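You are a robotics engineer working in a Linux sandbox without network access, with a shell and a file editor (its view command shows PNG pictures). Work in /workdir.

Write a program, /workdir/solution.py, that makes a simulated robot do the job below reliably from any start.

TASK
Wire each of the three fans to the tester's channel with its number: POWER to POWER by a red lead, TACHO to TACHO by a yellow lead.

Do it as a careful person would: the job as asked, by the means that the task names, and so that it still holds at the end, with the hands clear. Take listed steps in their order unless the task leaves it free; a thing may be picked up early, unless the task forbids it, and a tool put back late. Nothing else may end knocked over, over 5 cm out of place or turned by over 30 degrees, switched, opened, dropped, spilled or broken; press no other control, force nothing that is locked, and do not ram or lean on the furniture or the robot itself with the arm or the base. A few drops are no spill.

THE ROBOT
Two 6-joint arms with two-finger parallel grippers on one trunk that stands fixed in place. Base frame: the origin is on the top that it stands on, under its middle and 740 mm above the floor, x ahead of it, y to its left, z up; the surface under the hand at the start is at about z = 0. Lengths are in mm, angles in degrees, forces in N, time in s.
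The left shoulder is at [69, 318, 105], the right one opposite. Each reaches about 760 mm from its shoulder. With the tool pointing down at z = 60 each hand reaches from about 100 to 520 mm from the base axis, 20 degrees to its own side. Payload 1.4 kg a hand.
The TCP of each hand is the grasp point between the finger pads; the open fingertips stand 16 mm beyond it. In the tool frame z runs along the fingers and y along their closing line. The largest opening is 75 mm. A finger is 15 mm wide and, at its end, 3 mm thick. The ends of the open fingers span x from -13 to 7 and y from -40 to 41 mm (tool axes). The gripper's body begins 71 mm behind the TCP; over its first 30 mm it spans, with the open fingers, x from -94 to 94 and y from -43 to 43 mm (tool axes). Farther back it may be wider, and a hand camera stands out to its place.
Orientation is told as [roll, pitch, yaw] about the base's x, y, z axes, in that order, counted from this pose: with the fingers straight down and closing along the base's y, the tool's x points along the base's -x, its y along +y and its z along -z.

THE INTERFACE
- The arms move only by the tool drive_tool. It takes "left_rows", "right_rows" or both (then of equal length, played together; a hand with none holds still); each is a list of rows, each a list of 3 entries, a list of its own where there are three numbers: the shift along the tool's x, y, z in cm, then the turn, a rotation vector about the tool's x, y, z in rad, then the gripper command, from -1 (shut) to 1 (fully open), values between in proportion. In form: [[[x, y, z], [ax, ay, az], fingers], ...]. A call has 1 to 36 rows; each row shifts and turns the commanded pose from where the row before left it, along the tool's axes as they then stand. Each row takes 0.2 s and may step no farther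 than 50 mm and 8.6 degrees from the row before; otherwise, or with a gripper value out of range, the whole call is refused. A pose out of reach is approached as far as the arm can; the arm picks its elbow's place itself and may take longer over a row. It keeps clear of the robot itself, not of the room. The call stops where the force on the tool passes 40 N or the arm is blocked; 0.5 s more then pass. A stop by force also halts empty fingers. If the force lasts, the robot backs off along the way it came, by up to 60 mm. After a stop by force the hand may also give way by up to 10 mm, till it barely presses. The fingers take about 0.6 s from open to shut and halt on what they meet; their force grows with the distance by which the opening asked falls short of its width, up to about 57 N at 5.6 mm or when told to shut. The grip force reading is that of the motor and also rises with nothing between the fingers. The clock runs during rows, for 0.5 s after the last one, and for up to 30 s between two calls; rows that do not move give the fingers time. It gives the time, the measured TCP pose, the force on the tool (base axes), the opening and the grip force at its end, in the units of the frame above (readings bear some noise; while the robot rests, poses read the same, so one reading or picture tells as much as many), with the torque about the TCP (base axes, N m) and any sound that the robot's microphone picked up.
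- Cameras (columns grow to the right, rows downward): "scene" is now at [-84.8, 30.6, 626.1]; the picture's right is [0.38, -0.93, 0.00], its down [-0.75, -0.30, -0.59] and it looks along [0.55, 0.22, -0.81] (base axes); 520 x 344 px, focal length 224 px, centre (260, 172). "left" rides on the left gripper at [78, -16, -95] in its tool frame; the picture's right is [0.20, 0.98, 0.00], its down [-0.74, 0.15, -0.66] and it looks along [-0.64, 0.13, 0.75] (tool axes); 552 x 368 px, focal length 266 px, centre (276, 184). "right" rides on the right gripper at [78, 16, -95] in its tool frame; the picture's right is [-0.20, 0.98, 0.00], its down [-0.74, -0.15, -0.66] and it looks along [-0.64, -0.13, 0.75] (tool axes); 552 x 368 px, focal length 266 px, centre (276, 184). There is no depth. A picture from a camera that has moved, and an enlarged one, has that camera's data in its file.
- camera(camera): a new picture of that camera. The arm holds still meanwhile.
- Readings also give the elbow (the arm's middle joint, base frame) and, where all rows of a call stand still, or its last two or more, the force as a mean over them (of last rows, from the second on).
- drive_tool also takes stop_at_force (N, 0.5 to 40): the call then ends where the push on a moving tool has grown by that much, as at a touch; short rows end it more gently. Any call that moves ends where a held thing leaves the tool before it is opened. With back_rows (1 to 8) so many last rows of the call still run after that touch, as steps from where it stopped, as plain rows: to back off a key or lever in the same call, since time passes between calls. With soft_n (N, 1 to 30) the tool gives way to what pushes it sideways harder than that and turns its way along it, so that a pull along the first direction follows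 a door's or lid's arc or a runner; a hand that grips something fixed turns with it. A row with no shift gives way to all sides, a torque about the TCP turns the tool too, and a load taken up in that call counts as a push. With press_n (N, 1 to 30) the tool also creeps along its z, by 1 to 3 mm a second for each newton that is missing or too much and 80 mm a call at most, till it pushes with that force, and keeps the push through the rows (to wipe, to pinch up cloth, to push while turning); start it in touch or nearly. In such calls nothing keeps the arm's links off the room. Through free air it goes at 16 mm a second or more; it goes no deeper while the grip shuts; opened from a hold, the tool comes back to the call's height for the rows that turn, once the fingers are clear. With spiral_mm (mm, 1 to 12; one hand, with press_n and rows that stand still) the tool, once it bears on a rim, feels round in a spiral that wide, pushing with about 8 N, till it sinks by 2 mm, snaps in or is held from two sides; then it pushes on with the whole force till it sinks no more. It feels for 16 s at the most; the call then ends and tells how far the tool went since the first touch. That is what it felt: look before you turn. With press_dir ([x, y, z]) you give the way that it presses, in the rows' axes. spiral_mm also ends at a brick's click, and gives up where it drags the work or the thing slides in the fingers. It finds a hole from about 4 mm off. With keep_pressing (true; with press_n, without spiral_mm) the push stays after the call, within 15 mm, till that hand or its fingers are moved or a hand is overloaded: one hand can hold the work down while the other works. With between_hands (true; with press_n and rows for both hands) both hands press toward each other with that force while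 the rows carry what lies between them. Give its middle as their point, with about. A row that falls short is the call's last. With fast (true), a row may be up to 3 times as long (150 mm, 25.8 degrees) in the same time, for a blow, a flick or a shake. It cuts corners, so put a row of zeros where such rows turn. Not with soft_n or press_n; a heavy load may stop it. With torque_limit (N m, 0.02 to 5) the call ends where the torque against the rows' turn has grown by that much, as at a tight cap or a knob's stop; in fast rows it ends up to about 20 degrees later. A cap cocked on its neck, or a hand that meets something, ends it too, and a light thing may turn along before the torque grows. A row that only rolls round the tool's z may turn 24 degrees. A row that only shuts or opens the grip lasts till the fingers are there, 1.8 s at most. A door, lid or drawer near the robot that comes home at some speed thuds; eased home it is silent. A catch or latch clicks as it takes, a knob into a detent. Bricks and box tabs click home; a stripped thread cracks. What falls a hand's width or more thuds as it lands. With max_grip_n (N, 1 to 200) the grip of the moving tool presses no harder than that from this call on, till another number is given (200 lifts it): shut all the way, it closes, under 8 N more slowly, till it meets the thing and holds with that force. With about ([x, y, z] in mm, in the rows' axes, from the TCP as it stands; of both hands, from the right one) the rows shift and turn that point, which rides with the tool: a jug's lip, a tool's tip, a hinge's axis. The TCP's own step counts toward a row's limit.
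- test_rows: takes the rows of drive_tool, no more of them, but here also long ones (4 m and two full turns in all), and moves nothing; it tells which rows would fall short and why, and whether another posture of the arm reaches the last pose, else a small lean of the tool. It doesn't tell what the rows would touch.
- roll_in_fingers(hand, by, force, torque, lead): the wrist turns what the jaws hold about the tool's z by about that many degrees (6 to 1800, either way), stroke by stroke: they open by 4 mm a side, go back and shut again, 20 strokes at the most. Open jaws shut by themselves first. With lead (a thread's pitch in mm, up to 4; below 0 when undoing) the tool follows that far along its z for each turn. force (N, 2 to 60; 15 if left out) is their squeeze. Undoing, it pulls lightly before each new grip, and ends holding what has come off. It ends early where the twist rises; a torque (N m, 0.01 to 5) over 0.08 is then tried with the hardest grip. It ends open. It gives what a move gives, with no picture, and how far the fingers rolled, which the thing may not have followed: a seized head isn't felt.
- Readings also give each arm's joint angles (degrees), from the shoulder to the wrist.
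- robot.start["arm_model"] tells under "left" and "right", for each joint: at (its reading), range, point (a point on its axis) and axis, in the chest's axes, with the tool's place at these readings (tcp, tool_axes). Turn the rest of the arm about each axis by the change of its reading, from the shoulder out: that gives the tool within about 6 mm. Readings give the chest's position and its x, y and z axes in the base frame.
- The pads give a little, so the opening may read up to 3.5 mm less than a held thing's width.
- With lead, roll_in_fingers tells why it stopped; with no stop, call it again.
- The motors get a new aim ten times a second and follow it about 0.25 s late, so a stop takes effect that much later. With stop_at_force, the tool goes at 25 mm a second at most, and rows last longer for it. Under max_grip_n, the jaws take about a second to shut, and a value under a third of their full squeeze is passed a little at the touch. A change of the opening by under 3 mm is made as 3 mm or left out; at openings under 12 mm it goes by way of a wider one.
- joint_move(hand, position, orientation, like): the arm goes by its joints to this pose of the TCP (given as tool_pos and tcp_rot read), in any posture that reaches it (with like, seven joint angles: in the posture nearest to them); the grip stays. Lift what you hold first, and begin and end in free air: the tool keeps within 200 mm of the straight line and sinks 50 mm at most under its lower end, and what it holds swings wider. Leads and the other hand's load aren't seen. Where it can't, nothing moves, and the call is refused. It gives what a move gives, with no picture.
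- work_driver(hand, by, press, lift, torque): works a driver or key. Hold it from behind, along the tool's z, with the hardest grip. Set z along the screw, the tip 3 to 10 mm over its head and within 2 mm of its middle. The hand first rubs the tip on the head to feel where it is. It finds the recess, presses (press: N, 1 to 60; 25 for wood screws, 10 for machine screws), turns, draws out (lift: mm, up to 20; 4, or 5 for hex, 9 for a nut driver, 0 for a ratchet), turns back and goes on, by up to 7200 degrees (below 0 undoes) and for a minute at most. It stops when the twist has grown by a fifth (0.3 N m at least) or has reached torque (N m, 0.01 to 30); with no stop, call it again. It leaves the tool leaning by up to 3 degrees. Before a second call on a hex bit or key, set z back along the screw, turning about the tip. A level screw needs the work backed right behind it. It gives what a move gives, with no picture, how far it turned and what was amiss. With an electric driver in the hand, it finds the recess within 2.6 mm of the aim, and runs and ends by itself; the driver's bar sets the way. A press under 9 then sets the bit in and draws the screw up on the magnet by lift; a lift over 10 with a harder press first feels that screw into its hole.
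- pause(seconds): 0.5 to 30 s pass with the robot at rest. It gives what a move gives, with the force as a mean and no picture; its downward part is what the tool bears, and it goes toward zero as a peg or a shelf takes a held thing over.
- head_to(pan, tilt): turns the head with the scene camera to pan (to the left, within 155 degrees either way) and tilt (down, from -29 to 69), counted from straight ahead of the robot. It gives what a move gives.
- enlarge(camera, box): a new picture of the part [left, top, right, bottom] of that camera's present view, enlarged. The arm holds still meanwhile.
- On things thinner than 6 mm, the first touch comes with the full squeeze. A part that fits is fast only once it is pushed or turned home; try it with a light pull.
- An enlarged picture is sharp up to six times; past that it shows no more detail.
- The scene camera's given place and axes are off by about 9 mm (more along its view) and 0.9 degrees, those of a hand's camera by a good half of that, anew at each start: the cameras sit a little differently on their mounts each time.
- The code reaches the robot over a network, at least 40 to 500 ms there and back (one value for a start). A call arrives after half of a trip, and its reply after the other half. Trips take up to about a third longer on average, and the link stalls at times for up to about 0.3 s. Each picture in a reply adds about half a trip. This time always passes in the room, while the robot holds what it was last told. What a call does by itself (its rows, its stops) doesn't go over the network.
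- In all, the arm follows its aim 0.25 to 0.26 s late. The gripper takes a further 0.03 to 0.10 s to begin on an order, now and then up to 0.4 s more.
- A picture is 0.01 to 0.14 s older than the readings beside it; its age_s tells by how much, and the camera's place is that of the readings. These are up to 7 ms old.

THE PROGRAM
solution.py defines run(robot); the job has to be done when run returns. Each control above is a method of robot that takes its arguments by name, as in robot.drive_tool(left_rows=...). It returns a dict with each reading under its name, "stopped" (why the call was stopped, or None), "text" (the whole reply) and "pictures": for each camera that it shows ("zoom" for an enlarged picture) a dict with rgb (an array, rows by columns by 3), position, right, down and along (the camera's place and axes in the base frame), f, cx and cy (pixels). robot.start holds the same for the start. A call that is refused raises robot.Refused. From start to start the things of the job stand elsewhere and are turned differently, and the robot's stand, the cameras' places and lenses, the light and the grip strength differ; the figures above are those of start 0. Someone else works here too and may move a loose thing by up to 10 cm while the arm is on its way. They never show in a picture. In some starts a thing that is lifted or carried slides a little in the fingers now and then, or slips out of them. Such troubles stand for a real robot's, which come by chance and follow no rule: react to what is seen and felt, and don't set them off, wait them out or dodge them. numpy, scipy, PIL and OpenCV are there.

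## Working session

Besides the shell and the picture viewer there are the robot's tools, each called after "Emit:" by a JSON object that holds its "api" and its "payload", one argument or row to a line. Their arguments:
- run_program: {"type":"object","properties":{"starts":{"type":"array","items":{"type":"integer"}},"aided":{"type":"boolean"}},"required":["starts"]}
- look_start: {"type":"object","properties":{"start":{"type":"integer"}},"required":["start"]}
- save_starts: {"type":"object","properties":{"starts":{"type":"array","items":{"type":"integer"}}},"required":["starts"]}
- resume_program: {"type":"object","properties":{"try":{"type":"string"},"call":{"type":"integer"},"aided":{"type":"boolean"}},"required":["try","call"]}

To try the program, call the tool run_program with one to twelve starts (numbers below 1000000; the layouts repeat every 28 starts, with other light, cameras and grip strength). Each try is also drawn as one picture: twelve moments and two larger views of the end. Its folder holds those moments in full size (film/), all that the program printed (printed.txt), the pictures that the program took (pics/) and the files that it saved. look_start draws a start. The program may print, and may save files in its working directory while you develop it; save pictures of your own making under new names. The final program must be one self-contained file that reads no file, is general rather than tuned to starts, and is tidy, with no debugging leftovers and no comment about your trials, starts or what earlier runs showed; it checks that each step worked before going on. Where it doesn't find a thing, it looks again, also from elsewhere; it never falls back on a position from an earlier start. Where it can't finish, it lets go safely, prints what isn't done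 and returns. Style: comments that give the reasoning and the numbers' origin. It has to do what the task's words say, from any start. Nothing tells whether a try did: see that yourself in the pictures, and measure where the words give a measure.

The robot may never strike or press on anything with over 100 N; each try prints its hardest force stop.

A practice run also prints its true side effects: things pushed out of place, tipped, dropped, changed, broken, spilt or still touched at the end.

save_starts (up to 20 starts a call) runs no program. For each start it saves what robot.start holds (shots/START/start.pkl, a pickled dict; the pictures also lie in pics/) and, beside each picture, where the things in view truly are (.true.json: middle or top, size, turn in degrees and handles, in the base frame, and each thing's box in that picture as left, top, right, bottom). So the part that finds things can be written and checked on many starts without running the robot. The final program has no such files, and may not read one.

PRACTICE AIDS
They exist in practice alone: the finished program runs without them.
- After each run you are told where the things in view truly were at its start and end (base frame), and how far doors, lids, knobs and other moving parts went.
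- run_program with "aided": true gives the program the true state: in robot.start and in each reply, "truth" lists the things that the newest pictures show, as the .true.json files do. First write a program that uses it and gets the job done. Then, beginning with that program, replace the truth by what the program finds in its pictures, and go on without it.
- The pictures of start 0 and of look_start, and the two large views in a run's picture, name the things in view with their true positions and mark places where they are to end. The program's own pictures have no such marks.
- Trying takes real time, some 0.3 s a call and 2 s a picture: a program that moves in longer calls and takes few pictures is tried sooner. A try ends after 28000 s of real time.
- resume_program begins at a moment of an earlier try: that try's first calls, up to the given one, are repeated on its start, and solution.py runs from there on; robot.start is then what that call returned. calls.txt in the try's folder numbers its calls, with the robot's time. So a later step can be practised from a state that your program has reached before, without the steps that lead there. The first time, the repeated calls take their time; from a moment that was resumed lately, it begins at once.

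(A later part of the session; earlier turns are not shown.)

```bash
cd /workdir; cat dev/p1_vision.py
```

```text
class View:
    def __init__(self, picture, pose, gains=1.0):
        self.rgb = picture["rgb"].astype(np.float32) * np.float32(gains)
        self.f = picture["f"]
        self.centre = np.array([picture["cx"], picture["cy"]]) - 0.5
        self.size = np.array(self.rgb.shape[1::-1])
        self.pose = pose
        r, g, b = cv2.split(cv2.GaussianBlur(self.rgb, (0, 0), 0.7))
        self.tint = {"red": r - 1.4 * g + 0.4 * b, "yellow": 0.25 * r + 0.75 * g - b - 0.6 * np.maximum(g - r, 0),
                     "green": g - 0.7 * r - 0.3 * b}
        self.mask = {"red": (self.tint["red"] > 0.22 * r + 5) & (g - b < 0.35 * (r - g)),
                     "yellow": (self.tint["yellow"] > 0.3 * g + 6) & (r > 0.92 * g) & (r < 1.6 * g),
                     "green": self.tint["green"] > 0.12 * g + 2}
        self.light = (r + g + b) / 3
        self.mat_light = np.median(self.light[self.mask["green"]]) if self.mask["green"].mean() > 0.02 else 80.0
        self.mask["dark"] = np.clip(2.2 - 2.6 * self.light / self.mat_light, 0, 1) * ~self.mask["green"]
        self.hidden = np.zeros(self.light.shape, bool)

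    def project(self, points, pose=None):
        pose = pose or self.pose
        q = (np.asarray(points, float) - pose.p) @ pose.R
        return self.centre + self.f * q[..., :2] / np.maximum(q[..., 2:], 1.0)

    def rays(self, uv, pose=None):
        uv = np.asarray(uv, float)
        d = np.concatenate([(uv - self.centre) / self.f, np.ones(uv.shape[:-1] + (1,))], -1)
        return d @ (pose or self.pose).R.T

    def on_plane(self, uv, z, pose=None):
        pose = pose or self.pose
        d = self.rays(uv, pose)
        return pose.p + d * ((z - pose.p[2]) / np.minimum(d[..., 2:], -1e-3))

    def inside(self, uv, margin=0):
        return np.all((uv >= margin) & (uv <= self.size - 1 - margin), -1)

    def scale(self, point):
        return self.f / max((np.asarray(point) - self.pose.p) @ self.pose.R[:, 2], 1.0)


def sample(image, uv):
    uv = np.asarray(uv, np.float32)
    grid = uv.reshape(-1, uv.shape[-2], 2) if uv.ndim > 1 else uv.reshape(1, 1, 2)
    out = cv2.remap(image.astype(np.float32), grid, None, cv2.INTER_LINEAR)
    return out.reshape(uv.shape[:-1] + image.shape[2:])


def falling_edges(image, inner, outer, allowed):
    steps = np.linspace(0, 1, 41)
    uv = inner[:, None] + (outer - inner)[:, None] * steps[:, None]
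    profile = sample(image, uv)
    drop = np.maximum(profile[:, :-2] - profile[:, 2:], 0)
    peak = np.argmax(drop * allowed(uv[:, 1:-1]), 1)
    rows, index = np.arange(len(peak)), np.arange(drop.shape[1])
    weight = np.maximum(drop - 0.5 * drop[rows, peak][:, None], 0)
    gaps = np.cumsum(weight == 0, 1)
    weight = weight * (gaps == gaps[rows, peak][:, None])
    at = ((weight * index).sum(1) / (weight.sum(1) + 1e-9) + 1) / 40
    found = (drop * allowed(uv[:, 1:-1]))[rows, peak] > 0
    return inner + (outer - inner) * at[:, None], found & (at > 0.08) & (at < 0.92)


def plane_grid(low, high, z, step):
    xs, ys = np.arange(low[0], high[0], step), np.arange(low[1], high[1], step)
    return np.stack(np.broadcast_arrays(xs[:, None], ys[None], z), -1)


def disc_scores(view, grid, step):
    uv = view.project(grid)
    n = int(20 / step)
    radius = np.hypot(*np.mgrid[-n:n + 1, -n:n + 1]) * step
    disc, ring = radius < DISC_RADIUS - 1, (radius > DISC_RADIUS + 2) & (radius < DISC_RADIUS + 7)
    mean = lambda image, shape: cv2.filter2D(sample(image, uv), -1, (shape / shape.sum()).astype(np.float32))
    mat = mean(view.mask["green"], ring)
    return {colour: np.maximum(mean(view.mask[colour], disc) - mean(view.mask[colour], ring) - mat, 0)
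            for colour in PIN}


def disc_edges(view, reach):
    edges, centres = [np.zeros((0, 2))], [np.zeros((0, 3))]
    for (_, _, colour), jack in JACKS.items():
        pixel = 1 / view.scale(jack)
        if not view.inside(view.project(jack), -DISC_RADIUS / pixel) or pixel > 4 or pixel < 0.02:
            continue
        span = min(reach + 3 * pixel, 8.0)
        inner, outer = (view.project(jack + SPOKES * (DISC_RADIUS + d)) for d in (-span, span))
        uv, found = falling_edges(view.tint[colour], inner, outer, lambda uv: 1.0)
        skip = unit(outer - inner) * (2.5 + 0.3 / pixel)
        within, beyond = (sample(view.tint[colour], uv + s) for s in (-skip, skip))
        bright_in, bright_out = (sample(view.light, uv + s) for s in (-skip, skip))
        found &= view.inside(uv + skip) & view.inside(uv - skip) & (within > 0.15 * bright_in + 5)
        found &= (np.abs(beyond) < 0.35 * within) & (bright_out > 0.95 * bright_in)
        if found.sum() >= 10:
            edges.append(uv[found])
            centres.append(np.tile(jack, (found.sum(), 1)))
    return np.vstack(edges), np.vstack(centres)


def disc_middles(view, search):
    step, n = 2.0, int(search / 2)
    grid = plane_grid((-80, -240), (220, 240), PANEL_Z, step)
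    scores = disc_scores(view, grid, step)
    pairs = []
    for (_, _, colour), jack in JACKS.items():
        i, j = np.round((jack - grid[0, 0])[:2] / step).astype(int)
        window = np.s_[i - n:i + n + 1, j - n:j + n + 1]
        score = scores[colour][window]
        if score.max() > 0.55:
            pairs.append((jack, view.project(grid[window][score > 0.95 * score.max()].mean(0))))
    return pairs


def locate_camera(view, search):
    """Correct view.pose by the jacks' discs. Returns the number of rim points that fit."""
    guess, sigma = view.pose, np.array([8.0] * 3 + [2.0] * 3)
    starts = [np.zeros(6)]
    pairs = disc_middles(view, search)
    if pairs:
        jacks, middles = (np.array(a) for a in zip(*pairs))
        d = np.zeros(6)
        for tolerance in (30, 10, 5, 3, 3):
            d = improve(lambda d: (view.on_plane(middles, PANEL_Z, guess.nudged(d)) - jacks)[:, :2].ravel(),
                        d, sigma, 2.0, tolerance)
        starts.append(d)
    best = (0, guess)
    for d in starts:
        for reach in (6.0, 4.0, 2.0, 1.0):
            view.pose = guess.nudged(d)
            uv, centres = disc_edges(view, reach)
            if len(uv) == 0:
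                break
            pixel = np.linalg.norm(centres - view.pose.p, axis=1) / view.f

            def misfit(d):
                radius = np.linalg.norm(view.on_plane(uv, PANEL_Z, guess.nudged(d)) - centres, axis=1)
                return (radius - DISC_RADIUS + 0.4 * pixel) / (0.05 + 0.4 * pixel)

            for tolerance in (8, 4, 2, 1.5):
                d = improve(misfit, d, sigma, 3.0, tolerance * reach)
        else:
            best = max(best, (int((np.abs(misfit(d)) < 2.5).sum()), guess.nudged(d)), key=lambda c: c[0])
    view.pose = best[1]
    return best[0]


def improve(misfit, d, sigma, noise, tolerance):
    r = misfit(d)
    jacobian = np.array([misfit(d + 0.01 * e) - r for e in np.eye(len(d))]).T / 0.01
    weighted = jacobian.T / (noise ** 2 * (1 + (r / tolerance) ** 2))
    return d - np.linalg.solve(weighted @ jacobian + np.diag(sigma ** -2.0), weighted @ r + d / sigma ** 2)


def plug_shapes():
    ball = unit(np.array([p for p in np.mgrid[-4:5, -4:5, -4:5].reshape(3, -1).T if np.abs(p).max() == 4]) + 1e-6)
    half = np.array([BODY_WIDTH, BODY_WIDTH, BODY_LENGTH]) / 2
    body = np.vstack([sign * (half - BODY_ROUNDING + BODY_ROUNDING * ball[(ball >= 0).all(1)])
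                      for sign in np.mgrid[-1:2:2, -1:2:2, -1:2:2].reshape(3, -1).T]) - Z * half[2]
    relief = np.vstack([SPOKES * radius - Z * (BODY_LENGTH + depth)
                        for radius, depth in zip(RELIEF_RADII, (0, RELIEF_LENGTH))])
    return body, relief


SPOKES = np.array([turn(Z * a)[:, 0] for a in np.arange(0, 360, 7.5)])
BODY_SHAPE, RELIEF_SHAPE = plug_shapes()


def nearest_on_silhouette(view, plug, shape, uv):
    corners = view.project(plug(shape))
    first = cv2.convexHull(corners.astype(np.float32), returnPoints=False)[:, 0]
    second = np.roll(first, -1)
    edges = corners[second] - corners[first] + 1e-9
    normals = unit(edges[:, ::-1] * [1, -1])
    distances = uv @ normals.T - (corners[first] * normals).sum(1)
    k = distances.argmax(1)
    share = np.clip(((uv - corners[first[k]]) * edges[k]).sum(1) / (edges[k] ** 2).sum(1), 0, 1)[:, None]
    return distances.max(1), shape[first[k]] * (1 - share) + shape[second[k]] * share, normals[k]


def outline(view, colour, region):
    contour = max(cv2.findContours(region.astype(np.uint8), cv2.RETR_EXTERNAL, cv2.CHAIN_APPROX_NONE)[0], key=len)
    points = contour[:, 0].astype(float)
    n = int(np.clip(len(points) / 80, 2, 5))
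    tangent = np.roll(points, -n, 0) - np.roll(points, n, 0) + 1e-6
    across = unit(tangent[:, ::-1] * [-1, 1]) * (n + 1)
    uv, found = falling_edges(view.tint[colour], points - across, points + across, lambda uv: 1.0)
    inner, outer = (sample(view.tint[colour], uv + sign * across) for sign in (-1, 1))
    uv = uv[found & view.inside(uv, 2) & (outer < 0.6 * inner) & (sample(view.hidden, uv) < 0.5)]
    return uv[::len(uv) // 160 + 1]


def fit_plug(view, uv, guess, sigma, d):
    scale = view.scale(guess.p)
    noise = 0.3 + 0.03 * scale
    for tolerance in np.geomspace(5, 0.1, 14) * scale:
        plug = guess.nudged(d)
        body, relief = (nearest_on_silhouette(view, plug, shape, uv) for shape in (BODY_SHAPE, RELIEF_SHAPE))
        notch = (plug.inverse()(view.pose.p)[2] < -BODY_LENGTH) & (-relief[0] > body[0])
        points, normals = (np.where(notch[:, None], relief[k], body[k]) for k in (1, 2))

        def misfit(d):
            return ((uv - view.project(guess.nudged(d)(points))) * normals).sum(1)

        d = improve(misfit, d, np.asarray(sigma, float), 3 * noise, max(tolerance, 1.5 * noise))
    return d, float(np.mean(np.abs(misfit(d)) < 2.5 * noise))


def silhouette(view, points, margin):
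    mask = np.zeros(view.light.shape, np.uint8)
    cv2.fillConvexPoly(mask, cv2.convexHull(view.project(points).round().astype(np.int32)), 1)
    return cv2.distanceTransform(1 - mask, cv2.DIST_L2, 3) <= margin


def refine_plug(view, colour, guess, sigma):
    px = view.scale(guess.p)
    disc = lambda mm: cv2.getStructuringElement(cv2.MORPH_ELLIPSE, (int(mm * px) | 1,) * 2)
    solid = cv2.morphologyEx(view.mask[colour].astype(np.uint8), cv2.MORPH_OPEN, disc(6))
    solid = cv2.dilate(solid, disc(4)) & view.mask[colour]
    d, quality = np.zeros(6), 0.0
    for margin in (7, 2):
        region = solid & silhouette(view, guess.nudged(d)(BODY_SHAPE), margin * px)
        if region.sum() < 0.3 * BODY_LENGTH * BODY_WIDTH * px ** 2:
            return guess, 0.0
        uv = outline(view, colour, region)
        if len(uv) < 20:
            return guess, 0.0
        d, quality = fit_plug(view, uv, guess, sigma, d)
    return guess.nudged(d), quality


def hide_fingers(view, tool, opening, margin):
    finger = np.array([[4, 0, 15.5], [4, 3.5, 15.5], [7, 0, 0], [7, 0, -40], [7, 13.5, -40], [-11, 3.5, 9], [-40, 13.5, -40]])
    for side in (-1, 1):
        view.hidden |= silhouette(view, tool((finger + Y * opening / 2) * [1, side, 1]), margin * view.scale(tool(FINGERTIP)))


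def held_plug(view, colour, guess, pitch_sigma):
    """view.pose in the tool frame"""
    return refine_plug(view, colour, guess, [6, 0.7, 6, 0.5, pitch_sigma, 0.5])


def mount_error(view, opening):
    """view.pose in the tool frame; the shift of the camera that puts the two fingertips where they are seen"""
    px = view.scale(FINGERTIP)
    colour = cv2.GaussianBlur(view.rgb, (0, 0), 0.3 * px)
    grey = np.ptp(colour, axis=2) < 0.25 * colour.max(2) + 5
    dark = view.light < 0.5 * view.mat_light + 45
    kernel = cv2.getStructuringElement(cv2.MORPH_ELLIPSE, (int(1.6 * px) | 1,) * 2)
    _, labels = cv2.connectedComponents(cv2.morphologyEx((grey & dark).astype(np.uint8), cv2.MORPH_OPEN, kernel))
    tips = FINGERTIP + np.outer([-1, 1], Y) * (opening / 2 + 1.5)
    seen = []
    for tip in tips:
        expected, shank = view.project(tip), view.project(tip + np.outer(np.linspace(25, 55, 10), [-0.2, 0, -1]))
        columns, rows = np.clip(shank, 0, view.size - 1).astype(int).T
        label = np.bincount(labels[rows, columns], minlength=2)[1:].argmax() + 1
        points = np.argwhere(labels == label)[:, ::-1]
        points = points[np.linalg.norm(points - expected, axis=1) < 25 * px]
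        if len(points) == 0:
            return None
        ahead = points @ unit(expected - shank[-1])
        seen.append(points[ahead > ahead.max() - 1.0 * px].mean(0))
    misfit = lambda d: (view.project(tips - d) - seen).ravel() / px
    d = np.zeros(3)
    for _ in range(4):
        d = improve(misfit, d, np.full(3, 10.0), 0.3, 100)
    return d if np.abs(misfit(d)).max() < 1.0 and np.abs(d).max() < 14 else None


def find_station(view):
    step, low = 3.0, np.array([-100.0, -750.0])
    scores = disc_scores(view, plane_grid(low, (800, 750), PANEL_Z, step), step)
    best = (0.0, None)
    for yaw in np.arange(-90, 90.1, 1.5):
        axes = turn(Z * yaw)
        total = sum(np.roll(scores[colour], -np.round((axes @ jack)[:2] / step).astype(int), (0, 1))
                    for (_, _, colour), jack in JACKS.items())
        if total.max() > best[0]:
            best = (total.max(), Pose(np.r_[low + step * np.array(np.unravel_index(total.argmax(), total.shape)), 0], axes))
    return best


def lying(middle, direction, slope=0.0, roll=0.0):
    axes = turn(Z * direction) @ turn(Y * slope) @ np.array([Z, -Y, X]).T @ turn(Z * roll)
    return Pose(middle - axes @ MIDDLE, axes)


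def _patch(along, across):
    return np.array([[0, b, a] for a in along for b in across], float)


PLUG_PATTERN = ((None, 1.0, _patch((-25, -20, -14, -8, -3), (-4, 0, 4))),
                (None, -0.4, _patch((-33.5, -35), (-1, 1))),
                ("dark", 0.4, _patch((-32, -34, -36), (-2, 0, 2))),
                (None, 0.2, _patch((-41, -43, -45), (0,))),
                (None, -0.4, _patch((7, 10, 13), (-3, 0, 3))),
                (None, -0.6, _patch((-22, -14, -6), (-15, 15))))


def likeness(view, colour, plug, shifts=np.zeros((1, 3))):
    return sum(weight * sample(view.mask[name or colour], view.project(shifts[:, None] + plug(points))).mean(1)
               for name, weight, points in PLUG_PATTERN)


def spot_plugs(view, colour, height):
    mask = view.mask[colour]
    depth = cv2.distanceTransform(mask.astype(np.uint8), cv2.DIST_L2, 3)
    uv = np.argwhere(depth > 1.2)[:, ::-1]
    uv = uv[unit(view.rays(uv))[:, 2] < -0.3]
    centres = view.on_plane(uv, height)
    thickness = depth[uv[:, 1], uv[:, 0]] * ((centres - view.pose.p) @ view.pose.R[:, 2]) / view.f
    centres = centres[(thickness > 4) & (thickness < 16)]
    centres = centres[np.unique(np.round(centres / 1.5), axis=0, return_index=True)[1]][:20000]
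    if len(centres) == 0:
        return []
    attitudes = [(direction, slope) for slope in (0, 40) for direction in range(0, 360, 10)]
    scores = np.zeros((len(centres), len(attitudes)))
    for k, (direction, slope) in enumerate(attitudes):
        scores[:, k] = likeness(view, colour, lying(0 * Z, direction, slope), centres) - slope / 200
    found = []
    while scores.max() > 0.85:
        i, k = np.unravel_index(scores.argmax(), scores.shape)
        plug = lying(centres[i], *attitudes[k])
        found.append((float(scores[i, k]), plug))
        taken = silhouette(view, plug(BODY_SHAPE), 3.5 * view.scale(centres[i]))
        scores[sample(taken, view.project(centres)) > 0.5] = 0
    return found


def support(point):
    """Height of the surface under a point."""
    under = np.all((STATION_BOXES[:, 0, :2] < point[:2]) & (point[:2] < STATION_BOXES[:, 1, :2]), 1)
    return STATION_BOXES[under, 1, 2].max(initial=0.0)


def fit_flat(view, colour, guess):
    uv = view.project(guess(MIDDLE))
    for level in (PANEL_Z, PLATE_Z, 0.0):
        middle = view.on_plane(uv, level + BODY_WIDTH / 2)
        if support(middle) >= level:
            break
    return refine_plug(view, colour, lying(middle, heading(guess.R[:, 2])), [8, 8, 3, 2, 2, 15])


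def fit_any_way(view, colour, guess):
    flat = fit_flat(view, colour, guess)
    if flat[1] > 0.85:
        return flat
    fits = [refine_plug(view, colour, lying(guess(MIDDLE), heading(guess.R[:, 2]), slope, roll), [15] * 3 + [20] * 3)
            for slope in (-20, 10, 45) for roll in (0, 30, 60)]
    fits = [(pose, quality - 0.08) for pose, quality in fits if pose(MIDDLE)[2] > support(pose(MIDDLE))]
    return max([flat] + fits, key=lambda fit: fit[1])


def right_way_round(view, colour, plug):
    """The body looks the same from both ends; the relief and the cord tell them apart. Returns the pose and its likeness."""
    options = []
    for axis in (plug.R[:, 2], -plug.R[:, 2]):
        across = unit(np.cross(axis, view.pose.p - plug.p))
        facing = Pose(plug(MIDDLE) + axis * BODY_LENGTH / 2, np.array([np.cross(across, axis), across, axis]).T)
        options.append(float(likeness(view, colour, facing)[0]))
    return (plug if options[0] >= options[1] else plug @ Pose(2 * MIDDLE, turn(X * 180))), max(options)


def blank_jacks(view, seated):
    """Take the discs and the seated plugs out of the colour masks."""
    for jack, place in JACKS.items():
        if view.inside(view.project(place), -20 * view.scale(place)) and view.scale(place) < 50:
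            shapes = [place + SPOKES * DISC_RADIUS]
            if jack in seated:
                shapes.append(np.vstack([place + SPOKES * 9 + Z * z for z in (0, BODY_LENGTH + 2)]))
            for shape in shapes:
                view.mask[jack[2]] &= ~silhouette(view, shape, 2 * view.scale(place))


def body_distance(q):
    half = np.array([BODY_WIDTH, BODY_WIDTH, BODY_LENGTH]) / 2
    return np.linalg.norm(np.maximum(np.abs(q + Z * half[2]) - half, 0), axis=-1)
```

```bash
cd /workdir; cat dev/p2_arm.py
```

```text
DOWN = np.diag([-1.0, 1.0, -1.0])
ARM_BASE = {"left": np.array([60.0, 300.0, 105.0]), "right": np.array([60.0, -300.0, 105.0])}
SHOULDER, UPPER_ARM, FOREARM, FOREARM_BEND, WRIST = 20.0, 264.0, 252.2, 13.76, 74.0
WRIST_TO_TCP = np.array([44.0, 0.0, 166.3])
JOINT_RANGE = np.array([[-140, -88, 20, -88, -88, -118], [140, 118, 175, 88, 88, 118]])
FULL_OPENING = 75.0
FOLDED = np.array([-35.0, 112.0, 84.0, 0.0, 0.0])


class Trouble(Exception):
    """A step didn't work out."""


def tool_axes(yaw, tilt=0.0):
    return turn(Z * yaw) @ turn(-Y * tilt) @ DOWN


def forward(side, q):
    swing = turn(Z * q[0])
    slopes = np.radians([q[1], q[1] + q[2] - FOREARM_BEND, q[1] + q[2] + q[3]])
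    links = np.array([np.sin(slopes), 0 * slopes, np.cos(slopes)]).T * [[UPPER_ARM], [FOREARM], [WRIST]]
    joints = ARM_BASE[side] + (SHOULDER * X + np.cumsum(links, 0)) @ swing.T
    axes = swing @ turn(Y * (q[1] + q[2] + q[3])) @ turn(X * q[4]) @ turn(Z * q[5])
    return Pose(joints[-1] + axes @ WRIST_TO_TCP, axes), joints


def inverse(side, pose):
    wrist = pose(-WRIST_TO_TCP) - ARM_BASE[side]
    swing = heading(wrist)
    m = turn(-Z * swing) @ pose.R
    slope = (np.degrees(np.arctan2(m[0, 2], m[2, 2])) + 45) % 360 - 45
    r = np.hypot(*wrist[:2]) - SHOULDER - WRIST * np.sin(np.radians(slope))
    z = wrist[2] - WRIST * np.cos(np.radians(slope))
    cosine = np.clip((r * r + z * z - UPPER_ARM ** 2 - FOREARM ** 2) / (2 * UPPER_ARM * FOREARM), -1, 1)
    bend = np.arccos(cosine)
    lift = np.degrees(np.arctan2(r, z) - np.arctan2(FOREARM * np.sin(bend), UPPER_ARM + FOREARM * cosine))
    elbow = np.degrees(bend) + FOREARM_BEND
    return np.array([swing, lift, elbow, slope - lift - elbow, np.degrees(np.arcsin(np.clip(-m[1, 2], -1, 1))),
                     np.degrees(np.arctan2(m[1, 0], m[1, 1]))])


def slack(q):
    return float(min((q - JOINT_RANGE[0]).min(), (JOINT_RANGE[1] - q).min()))


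def within_range(q):
    return np.clip(q, JOINT_RANGE[0] + 1, JOINT_RANGE[1] - 1)


def eased(steps):
    n = int(steps * np.pi / 2) + 1
    return (1 - np.cos(np.pi * np.arange(1, n + 1) / n)) / 2


def straight(start, goal, step=30.0):
    d = start.offset_to(goal)
    steps = max(np.linalg.norm(d[:3]) / step, np.linalg.norm(d[3:]) / min(7.0, step))
    return [start.nudged(d * share) for share in eased(steps)]


def box_distance(points, boxes):
    d = np.abs(points[:, None] - boxes.mean(1)) - np.ptp(boxes, axis=1) / 2
    return (np.linalg.norm(np.maximum(d, 0), axis=-1) + np.minimum(d.max(-1), 0)).min(1)


def picture_pose(picture):
    axes = np.array([picture["right"], picture["down"], picture["along"]], float).T
    return Pose(picture["position"], Rotation.from_matrix(axes).as_matrix())


class Arm:
    def __init__(self, rig, side):
        self.rig, self.side = rig, side
        self.aim = self.read
        self.opening = FULL_OPENING
        self.held = None
        picture = rig.call("camera", camera=side)["pictures"][side]
        self.mount = self.read.inverse() @ picture_pose(picture)
        self.lens = View(picture, self.mount)
        self.errors = np.zeros(9)
        self.sightings = []

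    def reading(self, name):
        return self.rig.reply[f"{self.side}_{name}"]

    @property
    def read(self):
        angles = Rotation.from_euler("xyz", self.reading("tcp_rot"), degrees=True)
        return Pose(self.reading("tool_pos"), angles.as_matrix() @ DOWN)

    def station(self, errors=None):
        e = self.errors if errors is None else errors
        return self.rig.station.nudged(np.array([e[6], e[7], 0, 0, 0, e[8]]))

    def place(self, q, errors=None):
        e = self.errors if errors is None else errors
        return self.station(e).inverse() @ forward(self.side, q + e[:6])[0]

    def joints_for(self, goal):
        return inverse(self.side, self.station() @ goal) - self.errors[:6]

    @property
    def joints(self):
        return inverse(self.side, self.read)

    @property
    def here(self):
        return self.place(self.joints)

    @property
    def target(self):
        return self.place(inverse(self.side, self.aim))

    @property
    def base(self):
        return self.station().inverse()(ARM_BASE[self.side])

    def learn(self, seen):
        self.sightings = self.sightings[-15:] + [(self.joints, seen)]
        noise = np.tile([4.0] * 3 + [1.0] * 3, (len(self.sightings), 1))
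        noise[-1] /= 30

        def misfit(e):
            return (np.array([pose.offset_to(self.place(q, e)) for q, pose in self.sightings]) / noise).ravel()

        for _ in range(2):
            self.errors = improve(misfit, self.errors, np.array([2.0] * 6 + [12, 12, 1.5]), 1.0, 1e3)

    def spheres(self, opening=None):
        w = (self.opening if opening is None else opening) / 2
        finger = [[5, w + 2, 14, 2], [-11, w + 2, 8, 2], [0, w + 5, -15, 7], [-22, w + 5, -15, 7],
                  [-3, w + 12, -42, 10], [-45, w + 12, -42, 10], [-8, 29, -72, 18], [-44, 29, -72, 18], [-80, 29, -72, 18]]
        camera = self.mount.p + [7, 0, -9]
        rest = [[-44, 0, -120, 35], [-44, 0, -166, 40], [*camera, 18], [45, camera[1], -112, 8]]
        if self.held and opening is None:
            rest += [[*self.held([0, 0, z]), 7] for z in (-10, 7)]
        return np.vstack([finger, np.array(finger) * [1, -1, 1, 1], rest])

    def room(self, q, opening=None):
        """Clearance from the fixed things, and from the space that the wired leads take."""
        pose, joints = forward(self.side, q + self.errors[:6])
        spheres = self.spheres(opening)
        points = np.vstack([pose(spheres[:, :3]), joints, (joints[0] + joints[1]) / 2])
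        radii = np.r_[spheres[:, 3], 45, 45, 45, 35]
        posts = np.linalg.norm(points[:-4, None, :2] - self.rig.posts[:, :2], axis=2) - self.rig.posts[:, 2]
        posts = np.maximum(posts, points[:-4, None, 2] - self.rig.posts[:, 3]).min(1) - radii[:-4]
        points = self.station().inverse()(points)
        boxes = box_distance(points, self.rig.obstacles) - radii
        tips = radii < 3
        solid = min((boxes + 6 * tips).min(), (points[:, 2] - radii)[radii > 7].min(), posts.min())
        return float(solid), float((box_distance(points, self.rig.cords) - radii).min())

    def clearance(self, q, opening=None):
        return self.room(q, opening)[0]

    def drive(self, poses, **options):
        for first in range(0, len(poses), 36):
            rows = []
            for pose in poses[first:first + 36]:
                step = self.aim.inverse() @ pose
                rows.append([(step.p / 10).tolist(), np.radians(turn_of(step.R)).tolist(),
                             2 * self.opening / FULL_OPENING - 1])
                self.aim = pose
            reply = self.rig.call("drive_tool", **{self.side + "_rows": rows}, **options)
            if reply["stopped"] or "out of reach" in reply["text"]:
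                self.aim = self.read
                return False
        return True

    def through(self, postures, speed=1.0):
        poses, start = [], inverse(self.side, self.aim)
        for end in postures:
            coarse = [forward(self.side, start + (end - start) * s)[0] for s in np.linspace(0, 1, 11)]
            steps = np.reshape([a.offset_to(b) for a, b in zip(coarse, coarse[1:])], (-1, 2, 3))
            shares = eased(10 * (np.linalg.norm(steps, axis=2) / [35.0, 7.0]).max() / speed)
            poses += [forward(self.side, start + (end - start) * share)[0] for share in shares]
            start = end
        if not self.drive(poses + poses[-1:] * 3):
            raise Trouble("the arm was stopped on its way")

    def go(self, *goals, step=20.0):
        poses, start = [], self.aim
        for goal in goals:
            poses += straight(start, forward(self.side, within_range(self.joints_for(goal)))[0], step)
            start = poses[-1]
        if not self.drive(poses + poses[-1:] * 2):
            raise Trouble("the arm was stopped")

    def correct(self, goal, step=6.0):
        self.go(self.target.nudged(self.here.offset_to(goal)), step=step)

    def travel(self, goal, speed=1.0):
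        start, end = inverse(self.side, self.aim), within_range(self.joints_for(goal))
        needed = min(3.0, self.clearance(start) - 2, self.clearance(end) - 2)
        raised = lambda q, by: within_range(inverse(self.side, forward(self.side, q)[0].shifted(by * Z)))
        lifts = (0, 30, 70, 120, 180, 250)
        best = (np.inf, None)
        for first, last in sorted(((a, b) for a in lifts for b in lifts), key=sum):
            cost = (first + last) * (4 if self.held else 0.4)
            if cost > best[0]:
                break
            way = [start] + [raised(start, first)] * (first > 0) + [raised(end, last)] * (last > 0) + [end]
            for a, b in zip(way, way[1:]):
                degrees = np.abs((b - a) * [1, 1, 1, 0.5, 0.5, 0.3]).max()
                solid, cords = np.array([self.room(q) for q in np.linspace(a, b, int(degrees / 3) + 2)]).T
                cost += degrees * np.mean(np.maximum(20 - solid, 0) ** 2 / 4 + np.clip(10 - cords, 0, 30))
                cost += np.inf if solid.min() < needed else 0
            best = min(best, (cost, way), key=lambda c: c[0])
        if best[1] is None:
            raise Trouble("no clear way for the arm")
        self.through(best[1][1:], speed)

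    def fold(self, offset=0.0):
        """Park: drawn in over the base, and square to the station, so that neither hand nor elbow is near it."""
        bearing = heading(self.rig.station([100, 0, 0]) - ARM_BASE[self.side])
        now = inverse(self.side, self.aim)
        swing = min((bearing - 90, bearing + 90), key=lambda a: abs(a - now[0]) + 1000 * (abs(a) > 125))
        self.travel(self.place(np.r_[now[0], FOLDED]))
        self.through([np.r_[np.clip(swing + offset, -130, 130), FOLDED]])

    def calibrate(self):
        for offset in (0, 25, -25, 50, -50):
            self.fold(offset)
            view = self.look(self.here(FINGERTIP), 150)
            view.pose = self.mount
            error = mount_error(view, self.reading("width"))
            if error is not None:
                self.mount = self.lens.pose = self.mount.shifted(error)
                return error

    def grip(self, opening, force=None):
        self.opening = opening
        self.drive([self.aim], **({"max_grip_n": force} if force else {}))
        return self.reading("width")

    def look(self, point=None, span=None):
        here = self.here
        picture = self.rig.picture(self.side, self.lens, None if point is None else here.inverse()(point), span)
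        return View(picture, here @ self.mount)

    def orient(self, search=30):
        view = self.look()
        rim_points = locate_camera(view, search)
        if rim_points >= 60:
            self.learn(view.pose @ self.mount.inverse())
        view.pose = self.here @ self.mount
        return view, rim_points


class Rig:
    def __init__(self, robot):
        self.robot, self.reply = robot, robot.start
        self.sounds = []
        self.station = None
        self.seated = set()
        self.posts = np.array([[0, 0, 35, 700]] + [[*base[:2], 50, 150] for base in ARM_BASE.values()], float)
        self.arms = {side: Arm(self, side) for side in ARM_BASE}

    def call(self, control, **arguments):
        reply = getattr(self.robot, control)(**arguments)
        if "left_tool_pos" in reply:
            self.reply = reply
        self.sounds += [word for word in ("snap", "pop") if word in str(reply.get("heard", ""))]
        return reply

    @property
    def obstacles(self):
        plugs = [[JACKS[jack] - [9, 9, 0], JACKS[jack] + [9, 9, 45]] for jack in self.seated]
        return np.vstack([STATION_BOXES, BENCH_BOXES, np.reshape(plugs, (-1, 2, 3))])

    @property
    def cords(self):
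        arches = [np.sort([place - [20, 25 * np.sign(place[1]), 0], place + [90, 90 * np.sign(place[1]), 120]], 0)
                  for place in map(JACKS.get, self.seated)]
        return np.vstack([BENCH_BOXES, np.reshape(arches, (-1, 2, 3))])

    def picture(self, camera, lens, point, span):
        if point is None:
            return self.call("camera", camera=camera)["pictures"][camera]
        half = lens.size / 2 * np.clip(span * lens.scale(point) / lens.size[0], 1 / 6, 1)
        middle = np.clip(lens.project(point), half, lens.size - half)
        box = np.r_[middle - half, middle + half].round().astype(int).tolist()
        return self.call("enlarge", camera=camera, box=box)["pictures"]["zoom"]
```

```bash
cd /workdir; cat dev/p3_look.py dev/p4_skills.py
```

```text
def in_sight(arm, pose, points):
    """How well the hand's camera would see each point, 0 to 1."""
    camera = pose @ arm.mount
    lens = arm.lens
    uv = lens.project(points, camera)
    tips = lens.project(FINGERTIP + np.outer([-1, 1], Y) * (arm.opening / 2))
    fingers = (uv[:, 1] > tips[:, 1].min() - 12) & (np.abs(uv[:, 0] - tips[:, 0].mean()) < 110 + 0.9 * (uv[:, 1] - tips[:, 1].min()))
    sight = camera.p - points
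    distance = np.linalg.norm(sight, axis=1)
    along = points[:, None] + sight[:, None] * np.array([0.08, 0.15, 0.25, 0.35, 0.5])[:, None]
    hidden = (box_distance(along.reshape(-1, 3), STATION_BOXES) < 8).reshape(len(points), -1).any(1)
    hidden |= (np.linalg.norm(along[..., :2] - arm.base[:2], axis=2) < 55).any(1)
    ahead = -sight @ camera.R[:, 2] > 0
    quality = np.clip((sight[:, 2] / distance - 0.4) / 0.4, 0, 1) * np.clip(330 / distance, 0, 1)
    return quality * (lens.inside(uv, 20) & ahead & ~fingers & ~hidden)


def viewpoint(arm, points, weights, distances=(260, 340)):
    centre = np.average(points, 0, weights)
    middle = unit(np.r_[(np.array([276, 105]) - arm.lens.centre) / arm.lens.f, 1])
    aimed = turn(unit(np.cross(middle, Z)) * np.degrees(np.arccos(middle[2])))
    now, best = arm.joints, (0.0, None, None)
    for distance in distances:
        for slant, bearing in [(0, 0)] + [(s, b) for s in (18, 36, 50) for b in range(0, 360, 30)]:
            for roll in range(0, 360, 20):
                axes = turn(Z * bearing) @ turn(Y * (180 - slant)) @ turn(Z * roll)
                pose = Pose(centre - distance * axes[:, 2], axes @ aimed) @ arm.mount.inverse()
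                q = arm.joints_for(pose)
                if slack(q) < 6 or pose.p[2] < 130:
                    continue
                seen = in_sight(arm, pose, points)
                worth = np.average(seen, weights=weights) * (1 - np.abs(q - now).max() / 1500)
                if worth > best[0] and min(arm.room(q)) > 30:
                    best = (worth, pose, seen)
    if best[1] is None:
        raise Trouble("no place to look from")
    return best[1:]


def places(low, high):
    """Where a plug's middle may be, over that part of the bench."""
    points = plane_grid(low, high, 0, 35).reshape(-1, 3)
    points[:, 2] = [support(point) + BODY_WIDTH / 2 for point in points]
    return points[(points[:, 2] < 60) & (box_distance(points, BENCH_BOXES) > 0)]


class Plug:
    def __init__(self, colour, pose, quality):
        self.colour, self.pose, self.quality = colour, pose, quality

    @property
    def p(self):
        return self.pose(MIDDLE)

    @property
    def axis(self):
        return self.pose.R[:, 2]

    def __repr__(self):
        roll = (np.degrees(np.arctan2(self.pose.R[2, 1], self.pose.R[2, 0])) + 45) % 90 - 45
        odd = f"/s{-np.degrees(np.arcsin(self.axis[2])):.0f}r{roll:.0f}" if abs(self.axis[2]) > .1 or abs(roll) > 6 else ""
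        return f"{self.colour[0]}({','.join(str(int(v)) for v in self.p.round())})@{heading(self.axis):.0f}{odd}q{self.quality * 100:.0f}"


def see_plugs(arm, view, known):
    blank_jacks(view, arm.rig.seated)
    hide_fingers(view, arm.here, arm.opening, 1.5)
    found = []
    for colour in PIN:
        for score, guess in spot_plugs(view, colour, BODY_WIDTH / 2):
            pose, quality = fit_flat(view, colour, guess)
            uv = view.project(guess(MIDDLE))
            seen_before = any(other.colour == colour and np.linalg.norm(view.project(other.p) - uv) < 12 * view.scale(other.p)
                              for other in known if other.quality > 0.85)
            if (quality < 0.7 or score < 1.15) and not seen_before and np.linalg.norm(guess.p - view.pose.p) < 450:
                close = arm.look(guess(MIDDLE), 110)
                blank_jacks(close, arm.rig.seated)
                hide_fingers(close, arm.here, arm.opening, 1.5)
                pose, quality = fit_any_way(close, colour, guess)
                pose, score = right_way_round(close, colour, pose)
                detail("doubt", round(score, 2), Plug(colour, pose, quality))
            if quality > 0.62 and score > 1.1 and box_distance(pose(MIDDLE)[None], BENCH_BOXES)[0] > 0:
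                found.append(Plug(colour, pose, quality))
    return found


def survey(arm, points, weights, enough):
    plugs = []
    arm.opening = FULL_OPENING
    for count in range(1, 8):
        pose, seen = viewpoint(arm, points, weights)
        arm.travel(pose)
        for plug in see_plugs(arm, arm.orient()[0], plugs):
            same = [other for other in plugs if other.colour == plug.colour and np.linalg.norm(plug.p - other.p) < 12]
            plugs = [other for other in plugs if other not in same] + [max(same + [plug], key=lambda p: p.quality)]
        if enough(plugs, count):
            break
        weights = weights * ((1 - seen) ** 2 + 0.01)
    note("survey", count, plugs)
    return plugs


GRIP_ON_PLUG = np.array([0.0, 0.0, -20.0])
GRIP_ON_TOOL = np.array([-3.0, 0.0, 9.0])
PICK_OPENING = 30.0
FINGER_ENDS = np.array([[x, y * (PICK_OPENING / 2 + 1.5), z] for x, z in ((4, 16), (-3, 13), (-11, 9)) for y in (-1, 1)])
WALL_X = STATION_BOXES[0, 1, 0]
UPRIGHT = 38
TETHER = 240


def pitch_of(hold):
    return np.degrees(np.arctan2(hold.R[0, 2], hold.R[2, 2]))


def grasp_pose(plug, axes, neighbours):
    pose = Pose(plug.pose(GRIP_ON_PLUG) - axes @ GRIP_ON_TOOL, axes)
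    neighbours = [other for other in neighbours if np.linalg.norm(other.p - plug.p) < 50]

    def room(shift):
        ends = pose(FINGER_ENDS + shift * Y)
        return min(6, *(body_distance(other.pose.inverse()(ends)).min() for other in [plug] + neighbours)) - abs(shift) / 20

    shift = max((0, 3, -3, 6, -6, 8.5, -8.5), key=room)
    sunk = max(support(end) - end[2] for end in pose(FINGER_ENDS + shift * Y))
    return pose.shifted(axes[:, 1] * shift + Z * max(sunk, -4)), sunk, room(shift)


def plan_grasp(arm, plug, neighbours, keep=None):
    """Returns the cost and the tool's axes."""
    options = []
    for pitch in (25, 35, 48, 62, 70, 80, 90, 100, 115, -35, -48, -62, -70, -80, -90, -100, -110, -120, -130):
        for roll in range(0, 360, 10):
            for skew in (0, 12, -12, 24, -24):
                axes = plug.pose.R @ turn(Z * roll) @ turn(X * skew) @ turn(-Y * pitch)
                lean = abs((roll + 45) % 90 - 45)
                work = 0 if 0 < pitch < UPRIGHT else 15 if 0 < pitch <= 100 else 75
                cost = work + skew ** 2 / 20 + lean ** 2 / 12 + max(abs(pitch) - 62, 0) ** 2 / 50
                if axes[2, 2] < -0.7 and axes[2, 0] < 0.52:
                    options.append((cost + (0 if keep is None else np.linalg.norm(axes - keep) * 10), axes))
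    best = (np.inf, None)
    for cost, axes in sorted(options, key=lambda option: option[0]):
        if cost > best[0]:
            break
        pose, sunk, beside = grasp_pose(plug, axes, neighbours)
        q = arm.joints_for(pose)
        room = min(slack(q), slack(arm.joints_for(hover(plug, axes, 30))))
        if room < 3 or sunk > 7:
            continue
        clearance, cords = arm.room(q, PICK_OPENING)
        if clearance > 0:
            cost += 3 * max(10 - room, 0) + 5 * max(8 - clearance, 0) + 5 * max(2 - beside, 0) + max(-cords, 0) / 1.5
            best = min(best, (cost, axes), key=lambda option: option[0])
    return best


def relocate(arm, plug, neighbours):
    """Returns the plug as it is seen now, and its neighbours."""
    view = arm.look(plug.p, 130)
    blank_jacks(view, arm.rig.seated)
    hide_fingers(view, arm.here, arm.opening, 1.5)
    spots = [Plug(colour, pose, score) for colour in PIN for score, pose in spot_plugs(view, colour, plug.p[2])]
    off = lambda spot: np.linalg.norm(spot.p - plug.p) + 15 * np.linalg.norm(spot.axis - plug.axis)
    near = sorted((spot for spot in spots if spot.colour == plug.colour and off(spot) < 40), key=off)
    for spot in near[:1] + [plug]:
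        found = Plug(plug.colour, *fit_any_way(view, plug.colour, spot.pose))
        detail("relocate", found)
        if found.quality > 0.55:
            seen = [Plug(other.colour, other.pose.shifted(found.p - spot.p), other.quality) for other in spots
                    if other.quality > 1.1 and np.linalg.norm(other.p - spot.p) > 11]
            known = [Plug(other.colour, other.pose.shifted(found.p - plug.p), other.quality) for other in neighbours]
            return found, seen + [other for other in known if all(np.linalg.norm(other.p - new.p) > 11 for new in seen)]
    raise Trouble(f"the {plug.colour} plug isn't where it was seen")


def measure_hold(arm, colour, pitch_sigma):
    view = arm.look(arm.here(arm.held(MIDDLE)), 75)
    view.pose = arm.mount
    hide_fingers(view, Pose(0 * Z, np.eye(3)), 13, 0.9)
    hold, quality = held_plug(view, colour, arm.held, pitch_sigma)
    if pitch_sigma > 5 or quality < 0.7:
        pivot = arm.held(GRIP_ON_PLUG)
        for by in (15, -12, 35):
            axes = turn(Y * by) @ arm.held.R
            fit = held_plug(view, colour, Pose(pivot - axes @ GRIP_ON_PLUG, axes), max(pitch_sigma, 8))
            hold, quality = max((hold, quality), fit, key=lambda fit: fit[1])
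    detail("hold", hold.p.round(1), round(pitch_of(hold)), round(quality, 2))
    if quality > 0.6:
        arm.held = hold
    return quality > 0.6


def hover(plug, axes, height):
    return Pose(plug.pose(GRIP_ON_PLUG) - axes @ GRIP_ON_TOOL + height * unit(Z - axes[:, 2]), axes)


def pick(arm, plug, neighbours):
    arm.opening, axes = PICK_OPENING + 10, None
    for _ in range(3):
        last, (cost, axes) = axes, plan_grasp(arm, plug, neighbours, axes)
        if axes is None:
            raise Trouble(f"no way to grip the {plug.colour} plug")
        if last is not None and np.linalg.norm(turn_of(axes @ last.T)) < 25:
            break
        arm.travel(hover(plug, axes, 45))
        plug, neighbours = relocate(arm, plug, neighbours)
    note("grasp", plug, "yaw", round(heading(-axes[:, 0])), "tilt/lean", np.degrees(np.arcsin(axes[2, :2] * [-1, 1])).round(), "cost", round(cost))
    arm.correct(hover(plug, axes, 22), step=8)
    arm.opening = PICK_OPENING
    direction = heading(plug.axis)
    plug, neighbours = relocate(arm, plug, neighbours)
    axes = turn(Z * np.clip(wrap(heading(plug.axis) - direction), -10, 10)) @ axes
    goal = grasp_pose(plug, axes, neighbours)[0]
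    for height in (20, 17, -3):
        arm.correct(goal.shifted(height * Z), step=8)
    detail("descended", arm.here.offset_to(goal).round(1))
    arm.grip(0, force=20)
    along = unit((axes.T @ plug.axis) * [1, 0, 1])
    arm.held = Pose(GRIP_ON_TOOL - along * GRIP_ON_PLUG[2], np.array([np.cross(Y, along), Y, along]).T)
    arm.go(arm.target.shifted(45 * Z), step=12)
    if not 11 < arm.reading("width") < 16:
        raise Trouble(f"missed the {plug.colour} plug")
    measure_hold(arm, plug.colour, 2)


def unfitness(arm, place, direction, neighbours):
    """How bad a place on the mat is for a plug that is to be picked up again."""
    q = arm.joints_for(Pose(place + 3 * Z, tool_axes(direction + 180, -15)))
    leads = [other.p - np.outer([-10, 20, 50, 80, 110, 140], other.axis) for other in neighbours]
    crowding = sum(max(60 - np.linalg.norm(lead - place, axis=1).min(), 0) for lead in leads)
    return crowding + 4 * max(20 - slack(q), 0) + 2 * max(25 - arm.clearance(q, PICK_OPENING), 0)


def aloft(arm, point, height):
    """The pose in which the lead hangs down over that point."""
    bearing = heading(point - arm.base)
    poses = [Pose(np.r_[point[:2], height] - turn(Z * bearing) @ X * 50, tool_axes(bearing, tilt)) for tilt in (45, 55, 65, 75)]
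    return max(poses, key=lambda pose: min(slack(arm.joints_for(pose)), 10))


def draw_out(arm, picker, jack, side, neighbours):
    """Lift the whole lead off the bench, and let its other end down where it will be easy to pick up."""
    beyond = lambda direction, distance: (JACKS[jack] + turn(Z * direction) @ X * distance) * [1, 1, 0] + Z * BODY_WIDTH / 2

    def cost(direction):
        q = arm.joints_for(aloft(arm, beyond(direction, 300), 230))
        return (unfitness(picker, beyond(direction, 250), direction, neighbours) + abs(abs(direction) - 120) / 3
                + 4 * max(40 - arm.clearance(q), 0))

    direction = min(side * np.arange(85, 141, 5), key=cost)
    x, y, _ = arm.here.p
    note("draw out to", beyond(direction, 250).round(), direction, round(cost(direction)))
    arm.travel(aloft(arm, np.array([min(x, 240), side * max(side * y, 280), 0]), 370), 0.6)
    arm.travel(aloft(arm, beyond(direction, 310), 370), 0.6)
    arm.travel(aloft(arm, beyond(direction, 290), 220), 0.4)


def cord_pose(point, axes):
    pose = Pose(point - axes @ [1, 0, 14], axes)
    return pose.shifted(-Z * pose(FINGER_ENDS * [1, 0.2, 1])[:, 2].min())


def plan_tow(arm, ends):
    """Returns the cost, the point on the cord and the tool's axes."""
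    options = []
    for plug, behind, skew, tilt, lean in itertools.product(ends, (35, 60, 85, 110), range(-45, 46, 15), range(-20, 41, 10), range(-20, 21, 10)):
        point = plug.pose(-Z * (BODY_LENGTH + RELIEF_LENGTH + behind)) * [1, 1, 0] + CORD_RADIUS * Z
        for sense in (0, 180):
            axes = turn(Z * (heading(plug.axis) + sense + skew)) @ turn(X * lean) @ tool_axes(0, tilt)
            options.append((behind / 10 + skew ** 2 / 100 + lean ** 2 / 20 + (tilt + 20) ** 2 / 200, point, axes))
    best = (np.inf, None, None)
    for cost, point, axes in sorted(options, key=lambda option: option[0]):
        if cost > best[0]:
            break
        q = arm.joints_for(cord_pose(point, axes))
        room = min(slack(q), slack(arm.joints_for(cord_pose(point, axes).shifted(30 * Z))))
        if room > 3 and support(point) == 0:
            clearance, cords = arm.room(q, PICK_OPENING)
            if clearance > 3:
                cost += 3 * max(15 - room, 0) + 3 * max(18 - clearance, 0) + max(-cords, 0) / 1.5
                best = min(best, (cost, point, axes), key=lambda option: option[0])
    return best


def take_cord(arm, colour, point, axes):
    arm.opening = PICK_OPENING + 10
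    arm.travel(cord_pose(point, axes).shifted(35 * Z))
    for height in (15, 12, -7):
        view = arm.look(point, 130)
        width = cv2.distanceTransform(view.mask[colour].astype(np.uint8), cv2.DIST_L2, 3) / view.scale(point)
        middle = view.on_plane(np.argwhere((width > 0.6 * CORD_RADIUS) & (cv2.dilate(width, np.ones((31, 31))) < 4))[:, ::-1], CORD_RADIUS)
        off = np.linalg.norm(middle - point, axis=1)
        if off.min(initial=99) > 30:
            raise Trouble(f"the {colour} cord isn't where it was expected")
        point = middle[np.linalg.norm(middle - middle[off.argmin()], axis=1) < 4].mean(0)
        arm.opening = PICK_OPENING
        arm.correct(cord_pose(point, axes).shifted(height * Z), step=8)
    arm.grip(0, force=30)
    arm.go(arm.target.shifted(45 * Z), step=12)
    note("cord", point.round(), "yaw", round(heading(-axes[:, 0])), "tilt/lean", np.degrees(np.arcsin(axes[2, :2] * [-1, 1])).round(), arm.reading("width"))
    if not 1 < arm.reading("width") < 12:
        raise Trouble(f"missed the {colour} cord")


def stand_up(arm, colour, side):
    pitch, tip = pitch_of(arm.held), arm.held(Z * PIN[colour])
    at = lambda point, place, tilt: Pose(place - tool_axes(0, tilt) @ point, tool_axes(0, tilt))
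    sites = [np.array([WALL_X, side * y, 0]) for y in (140, 100, 50, 0)]
    site = max(sites, key=lambda site: min(arm.clearance(arm.joints_for(at(FINGERTIP, site + [12, 0, 45], 30)), BODY_WIDTH), 3))
    first, last = np.clip(pitch - 35, 15, 38), np.clip(-4 - 0.4 * (pitch - 62), -10, -4)
    while slack(arm.joints_for(at(FINGERTIP, site + [-25, 0, 40], last))) < 3 and last < 10:
        last += 2
    start = at(tip, site + [5, 0, 22], first)
    if abs(arm.here.p[1]) > 155 and arm.here.p[2] < 150:
        arm.travel(start.shifted([5, side * 90, 35]), 0.6)
    arm.travel(start.shifted([5, 0, 35]), 0.6)
    arm.orient()
    arm.correct(start, step=8)
    arm.grip(0, force=2)
    for tilt, gap in ((first - 4, 9), ((first + last) / 2, 4), (last, 0)):
        goal = at(FINGERTIP, site + [gap, 0, 41], tilt)
        for _ in range(5):
            arm.correct(goal.shifted(-3 * X), step=4)
            short, lag = arm.here.offset_to(goal), arm.target.offset_to(arm.here)
            if (short[0] > -2 - gap / 3 and abs(short[2]) < 4 + gap) or lag[0] > 42:
                break
    arm.grip(0, force=60)
    arm.go(arm.here.shifted(8 * X), Pose(arm.here.p + [22, 0, 45], tool_axes(0, 20)), step=8)
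    arm.held = Pose([-1, 0, 29], turn(Y * 25))
    good = measure_hold(arm, colour, 15)
    note("push y", site[1], "p0", round(pitch), "tilt", round(last), short[[0, 2, 4]].round(0), lag[[0, 2, 4]].round(0), "->", arm.held.p.round(0), round(pitch_of(arm.held)), good)
    if not good:
        raise Trouble(f"lost sight of the {colour} plug in the fingers")


def lay_down(arm, colour, side, anchor, neighbours):
    """Put the held plug on the open mat, turned so that it can be taken by a good grip."""
    pitch = pitch_of(arm.held)
    tilt = np.clip(pitch - 90 * np.sign(pitch), -28, 35)
    outline = np.vstack([arm.held(BODY_SHAPE), arm.held([Z * PIN[colour]]), [FINGERTIP]])
    lowest = (outline @ tool_axes(0, tilt).T)[:, 2].min()
    best = (np.inf, None, None)
    for place in plane_grid((-40, 215), (141, 306), BODY_WIDTH / 2, 30).reshape(-1, 3) * [1, side, 1]:
        stretch = max(np.linalg.norm((place - anchor)[:2]) - TETHER + 20, 0)
        for direction in range(0, 360, 15):
            axes = tool_axes(direction + 180 * (pitch > 0), tilt)
            pose = Pose(np.r_[(place - axes @ arm.held(MIDDLE))[:2], 2 - lowest], axes)
            q = arm.joints_for(pose)
            cost = (3 * stretch + abs(wrap(direction - heading(place - anchor))) / 5 + abs(abs(place[1]) - 275) / 5
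                    + abs(place[0] - 20) / 10 + 4 * max(8 - slack(q), 0))
            if cost < best[0] and slack(q) > 2 and arm.clearance(q, PICK_OPENING) > 10:
                cost += unfitness(arm, place, direction, neighbours)
                best = min(best, (cost, pose, lying(place, direction)), key=lambda option: option[0])
    cost, pose, left = best
    if pose is None:
        raise Trouble("no place to lay the plug")
    note("lay", Plug(colour, left, 0), "pitch", round(pitch), "cost", round(cost))
    arm.travel(pose.shifted(35 * Z), 0.6)
    arm.correct(pose, step=8)
    arm.grip(PICK_OPENING)
    arm.held = None
    arm.go(arm.target.shifted(50 * Z), step=12)
    return Plug(colour, left, 0.0)


def insertion_pose(arm, jack, yaw, gap):
    return Pose(JACKS[jack] + Z * (PIN[jack[2]] + gap), tool_axes(yaw)) @ arm.held.inverse()


def plan_insertion(arm, jack):
    """The hand's best yaw, or None if the plug can't be pushed home as it is held."""
    best = (-np.inf, None)
    for yaw in range(-90, 91, 10):
        home, above = (arm.joints_for(insertion_pose(arm, jack, yaw, gap)) for gap in (-PIN[jack[2]], 20))
        room, (clearance, cords) = min(slack(home), slack(above)), arm.room(home, BODY_WIDTH)
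        if room > 2 and clearance > -0.5:
            worth = min(room, 12) + min(clearance, 14) + min(cords, 0) / 5 - abs(yaw) / 15
            best = max(best, (worth, yaw))
    return best[1] if 0 < pitch_of(arm.held) < 48 else None


def press(arm, poses, **options):
    snaps = arm.rig.sounds.count("snap")
    arm.drive(poses, press_n=25, press_dir=arm.held.R[:, 2].tolist(), **options)
    arm.aim = arm.read
    arm.orient(12)
    return arm.rig.sounds.count("snap") > snaps


def insert(arm, jack, yaw):
    colour = jack[2]
    pin = lambda: (arm.here @ arm.held)(Z * PIN[colour]) - JACKS[jack]
    arm.travel(insertion_pose(arm, jack, yaw, 30), 0.6)
    for attempt in range(3):
        arm.orient()
        arm.correct(insertion_pose(arm, jack, yaw, 16))
        if not measure_hold(arm, colour, 3):
            raise Trouble(f"lost sight of the {colour} plug in the fingers")
        for gap in (5, 2.5, 2.5, 2.5, 2.5, 2.5, 2.5):
            _, rim = arm.orient(12)
            lean = np.degrees(np.linalg.norm((arm.here @ arm.held).R[:2, 2]))
            if np.linalg.norm(pin()[:2]) < 0.8 and lean < 1.5 and pin()[2] < 4.5:
                break
            arm.correct(insertion_pose(arm, jack, yaw, gap))
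        tip = pin()
        home = press(arm, [arm.aim] * 10, spiral_mm=4)
        note("insert", jack, "yaw", yaw, "tip", tip.round(1), round(lean, 1), rim, "->", pin().round(1), home)
        if not home and pin()[2] < -4:
            tip = Pose(arm.held(Z * PIN[colour]), arm.held.R)
            leans = [[0, 0]] * 3 + [[0, a] for a in (1, 2, 3, 4, 4)] + [[3 * np.sin(a), 3 * np.cos(a)] for a in np.linspace(0, 2 * np.pi, 19)] + [[0, 2]] * 2
            home = press(arm, [arm.aim @ tip @ Pose(0 * Z, turn([*lean, 0])) @ tip.inverse() for lean in leans])
            note("rocked", pin().round(1), home)
        if home:
            break
        arm.go(arm.here.shifted(30 * Z), step=5)
    else:
        raise Trouble(f"the plug doesn't go into {jack}")
    arm.held = None
    arm.rig.seated.add(jack)
    arm.grip(26)
    back = unit(arm.here.R[:, 0] * [1, 1, 0])
    arm.go(arm.target.shifted(12 * back + 25 * Z), arm.target.shifted(45 * back + 70 * Z), step=12)
```

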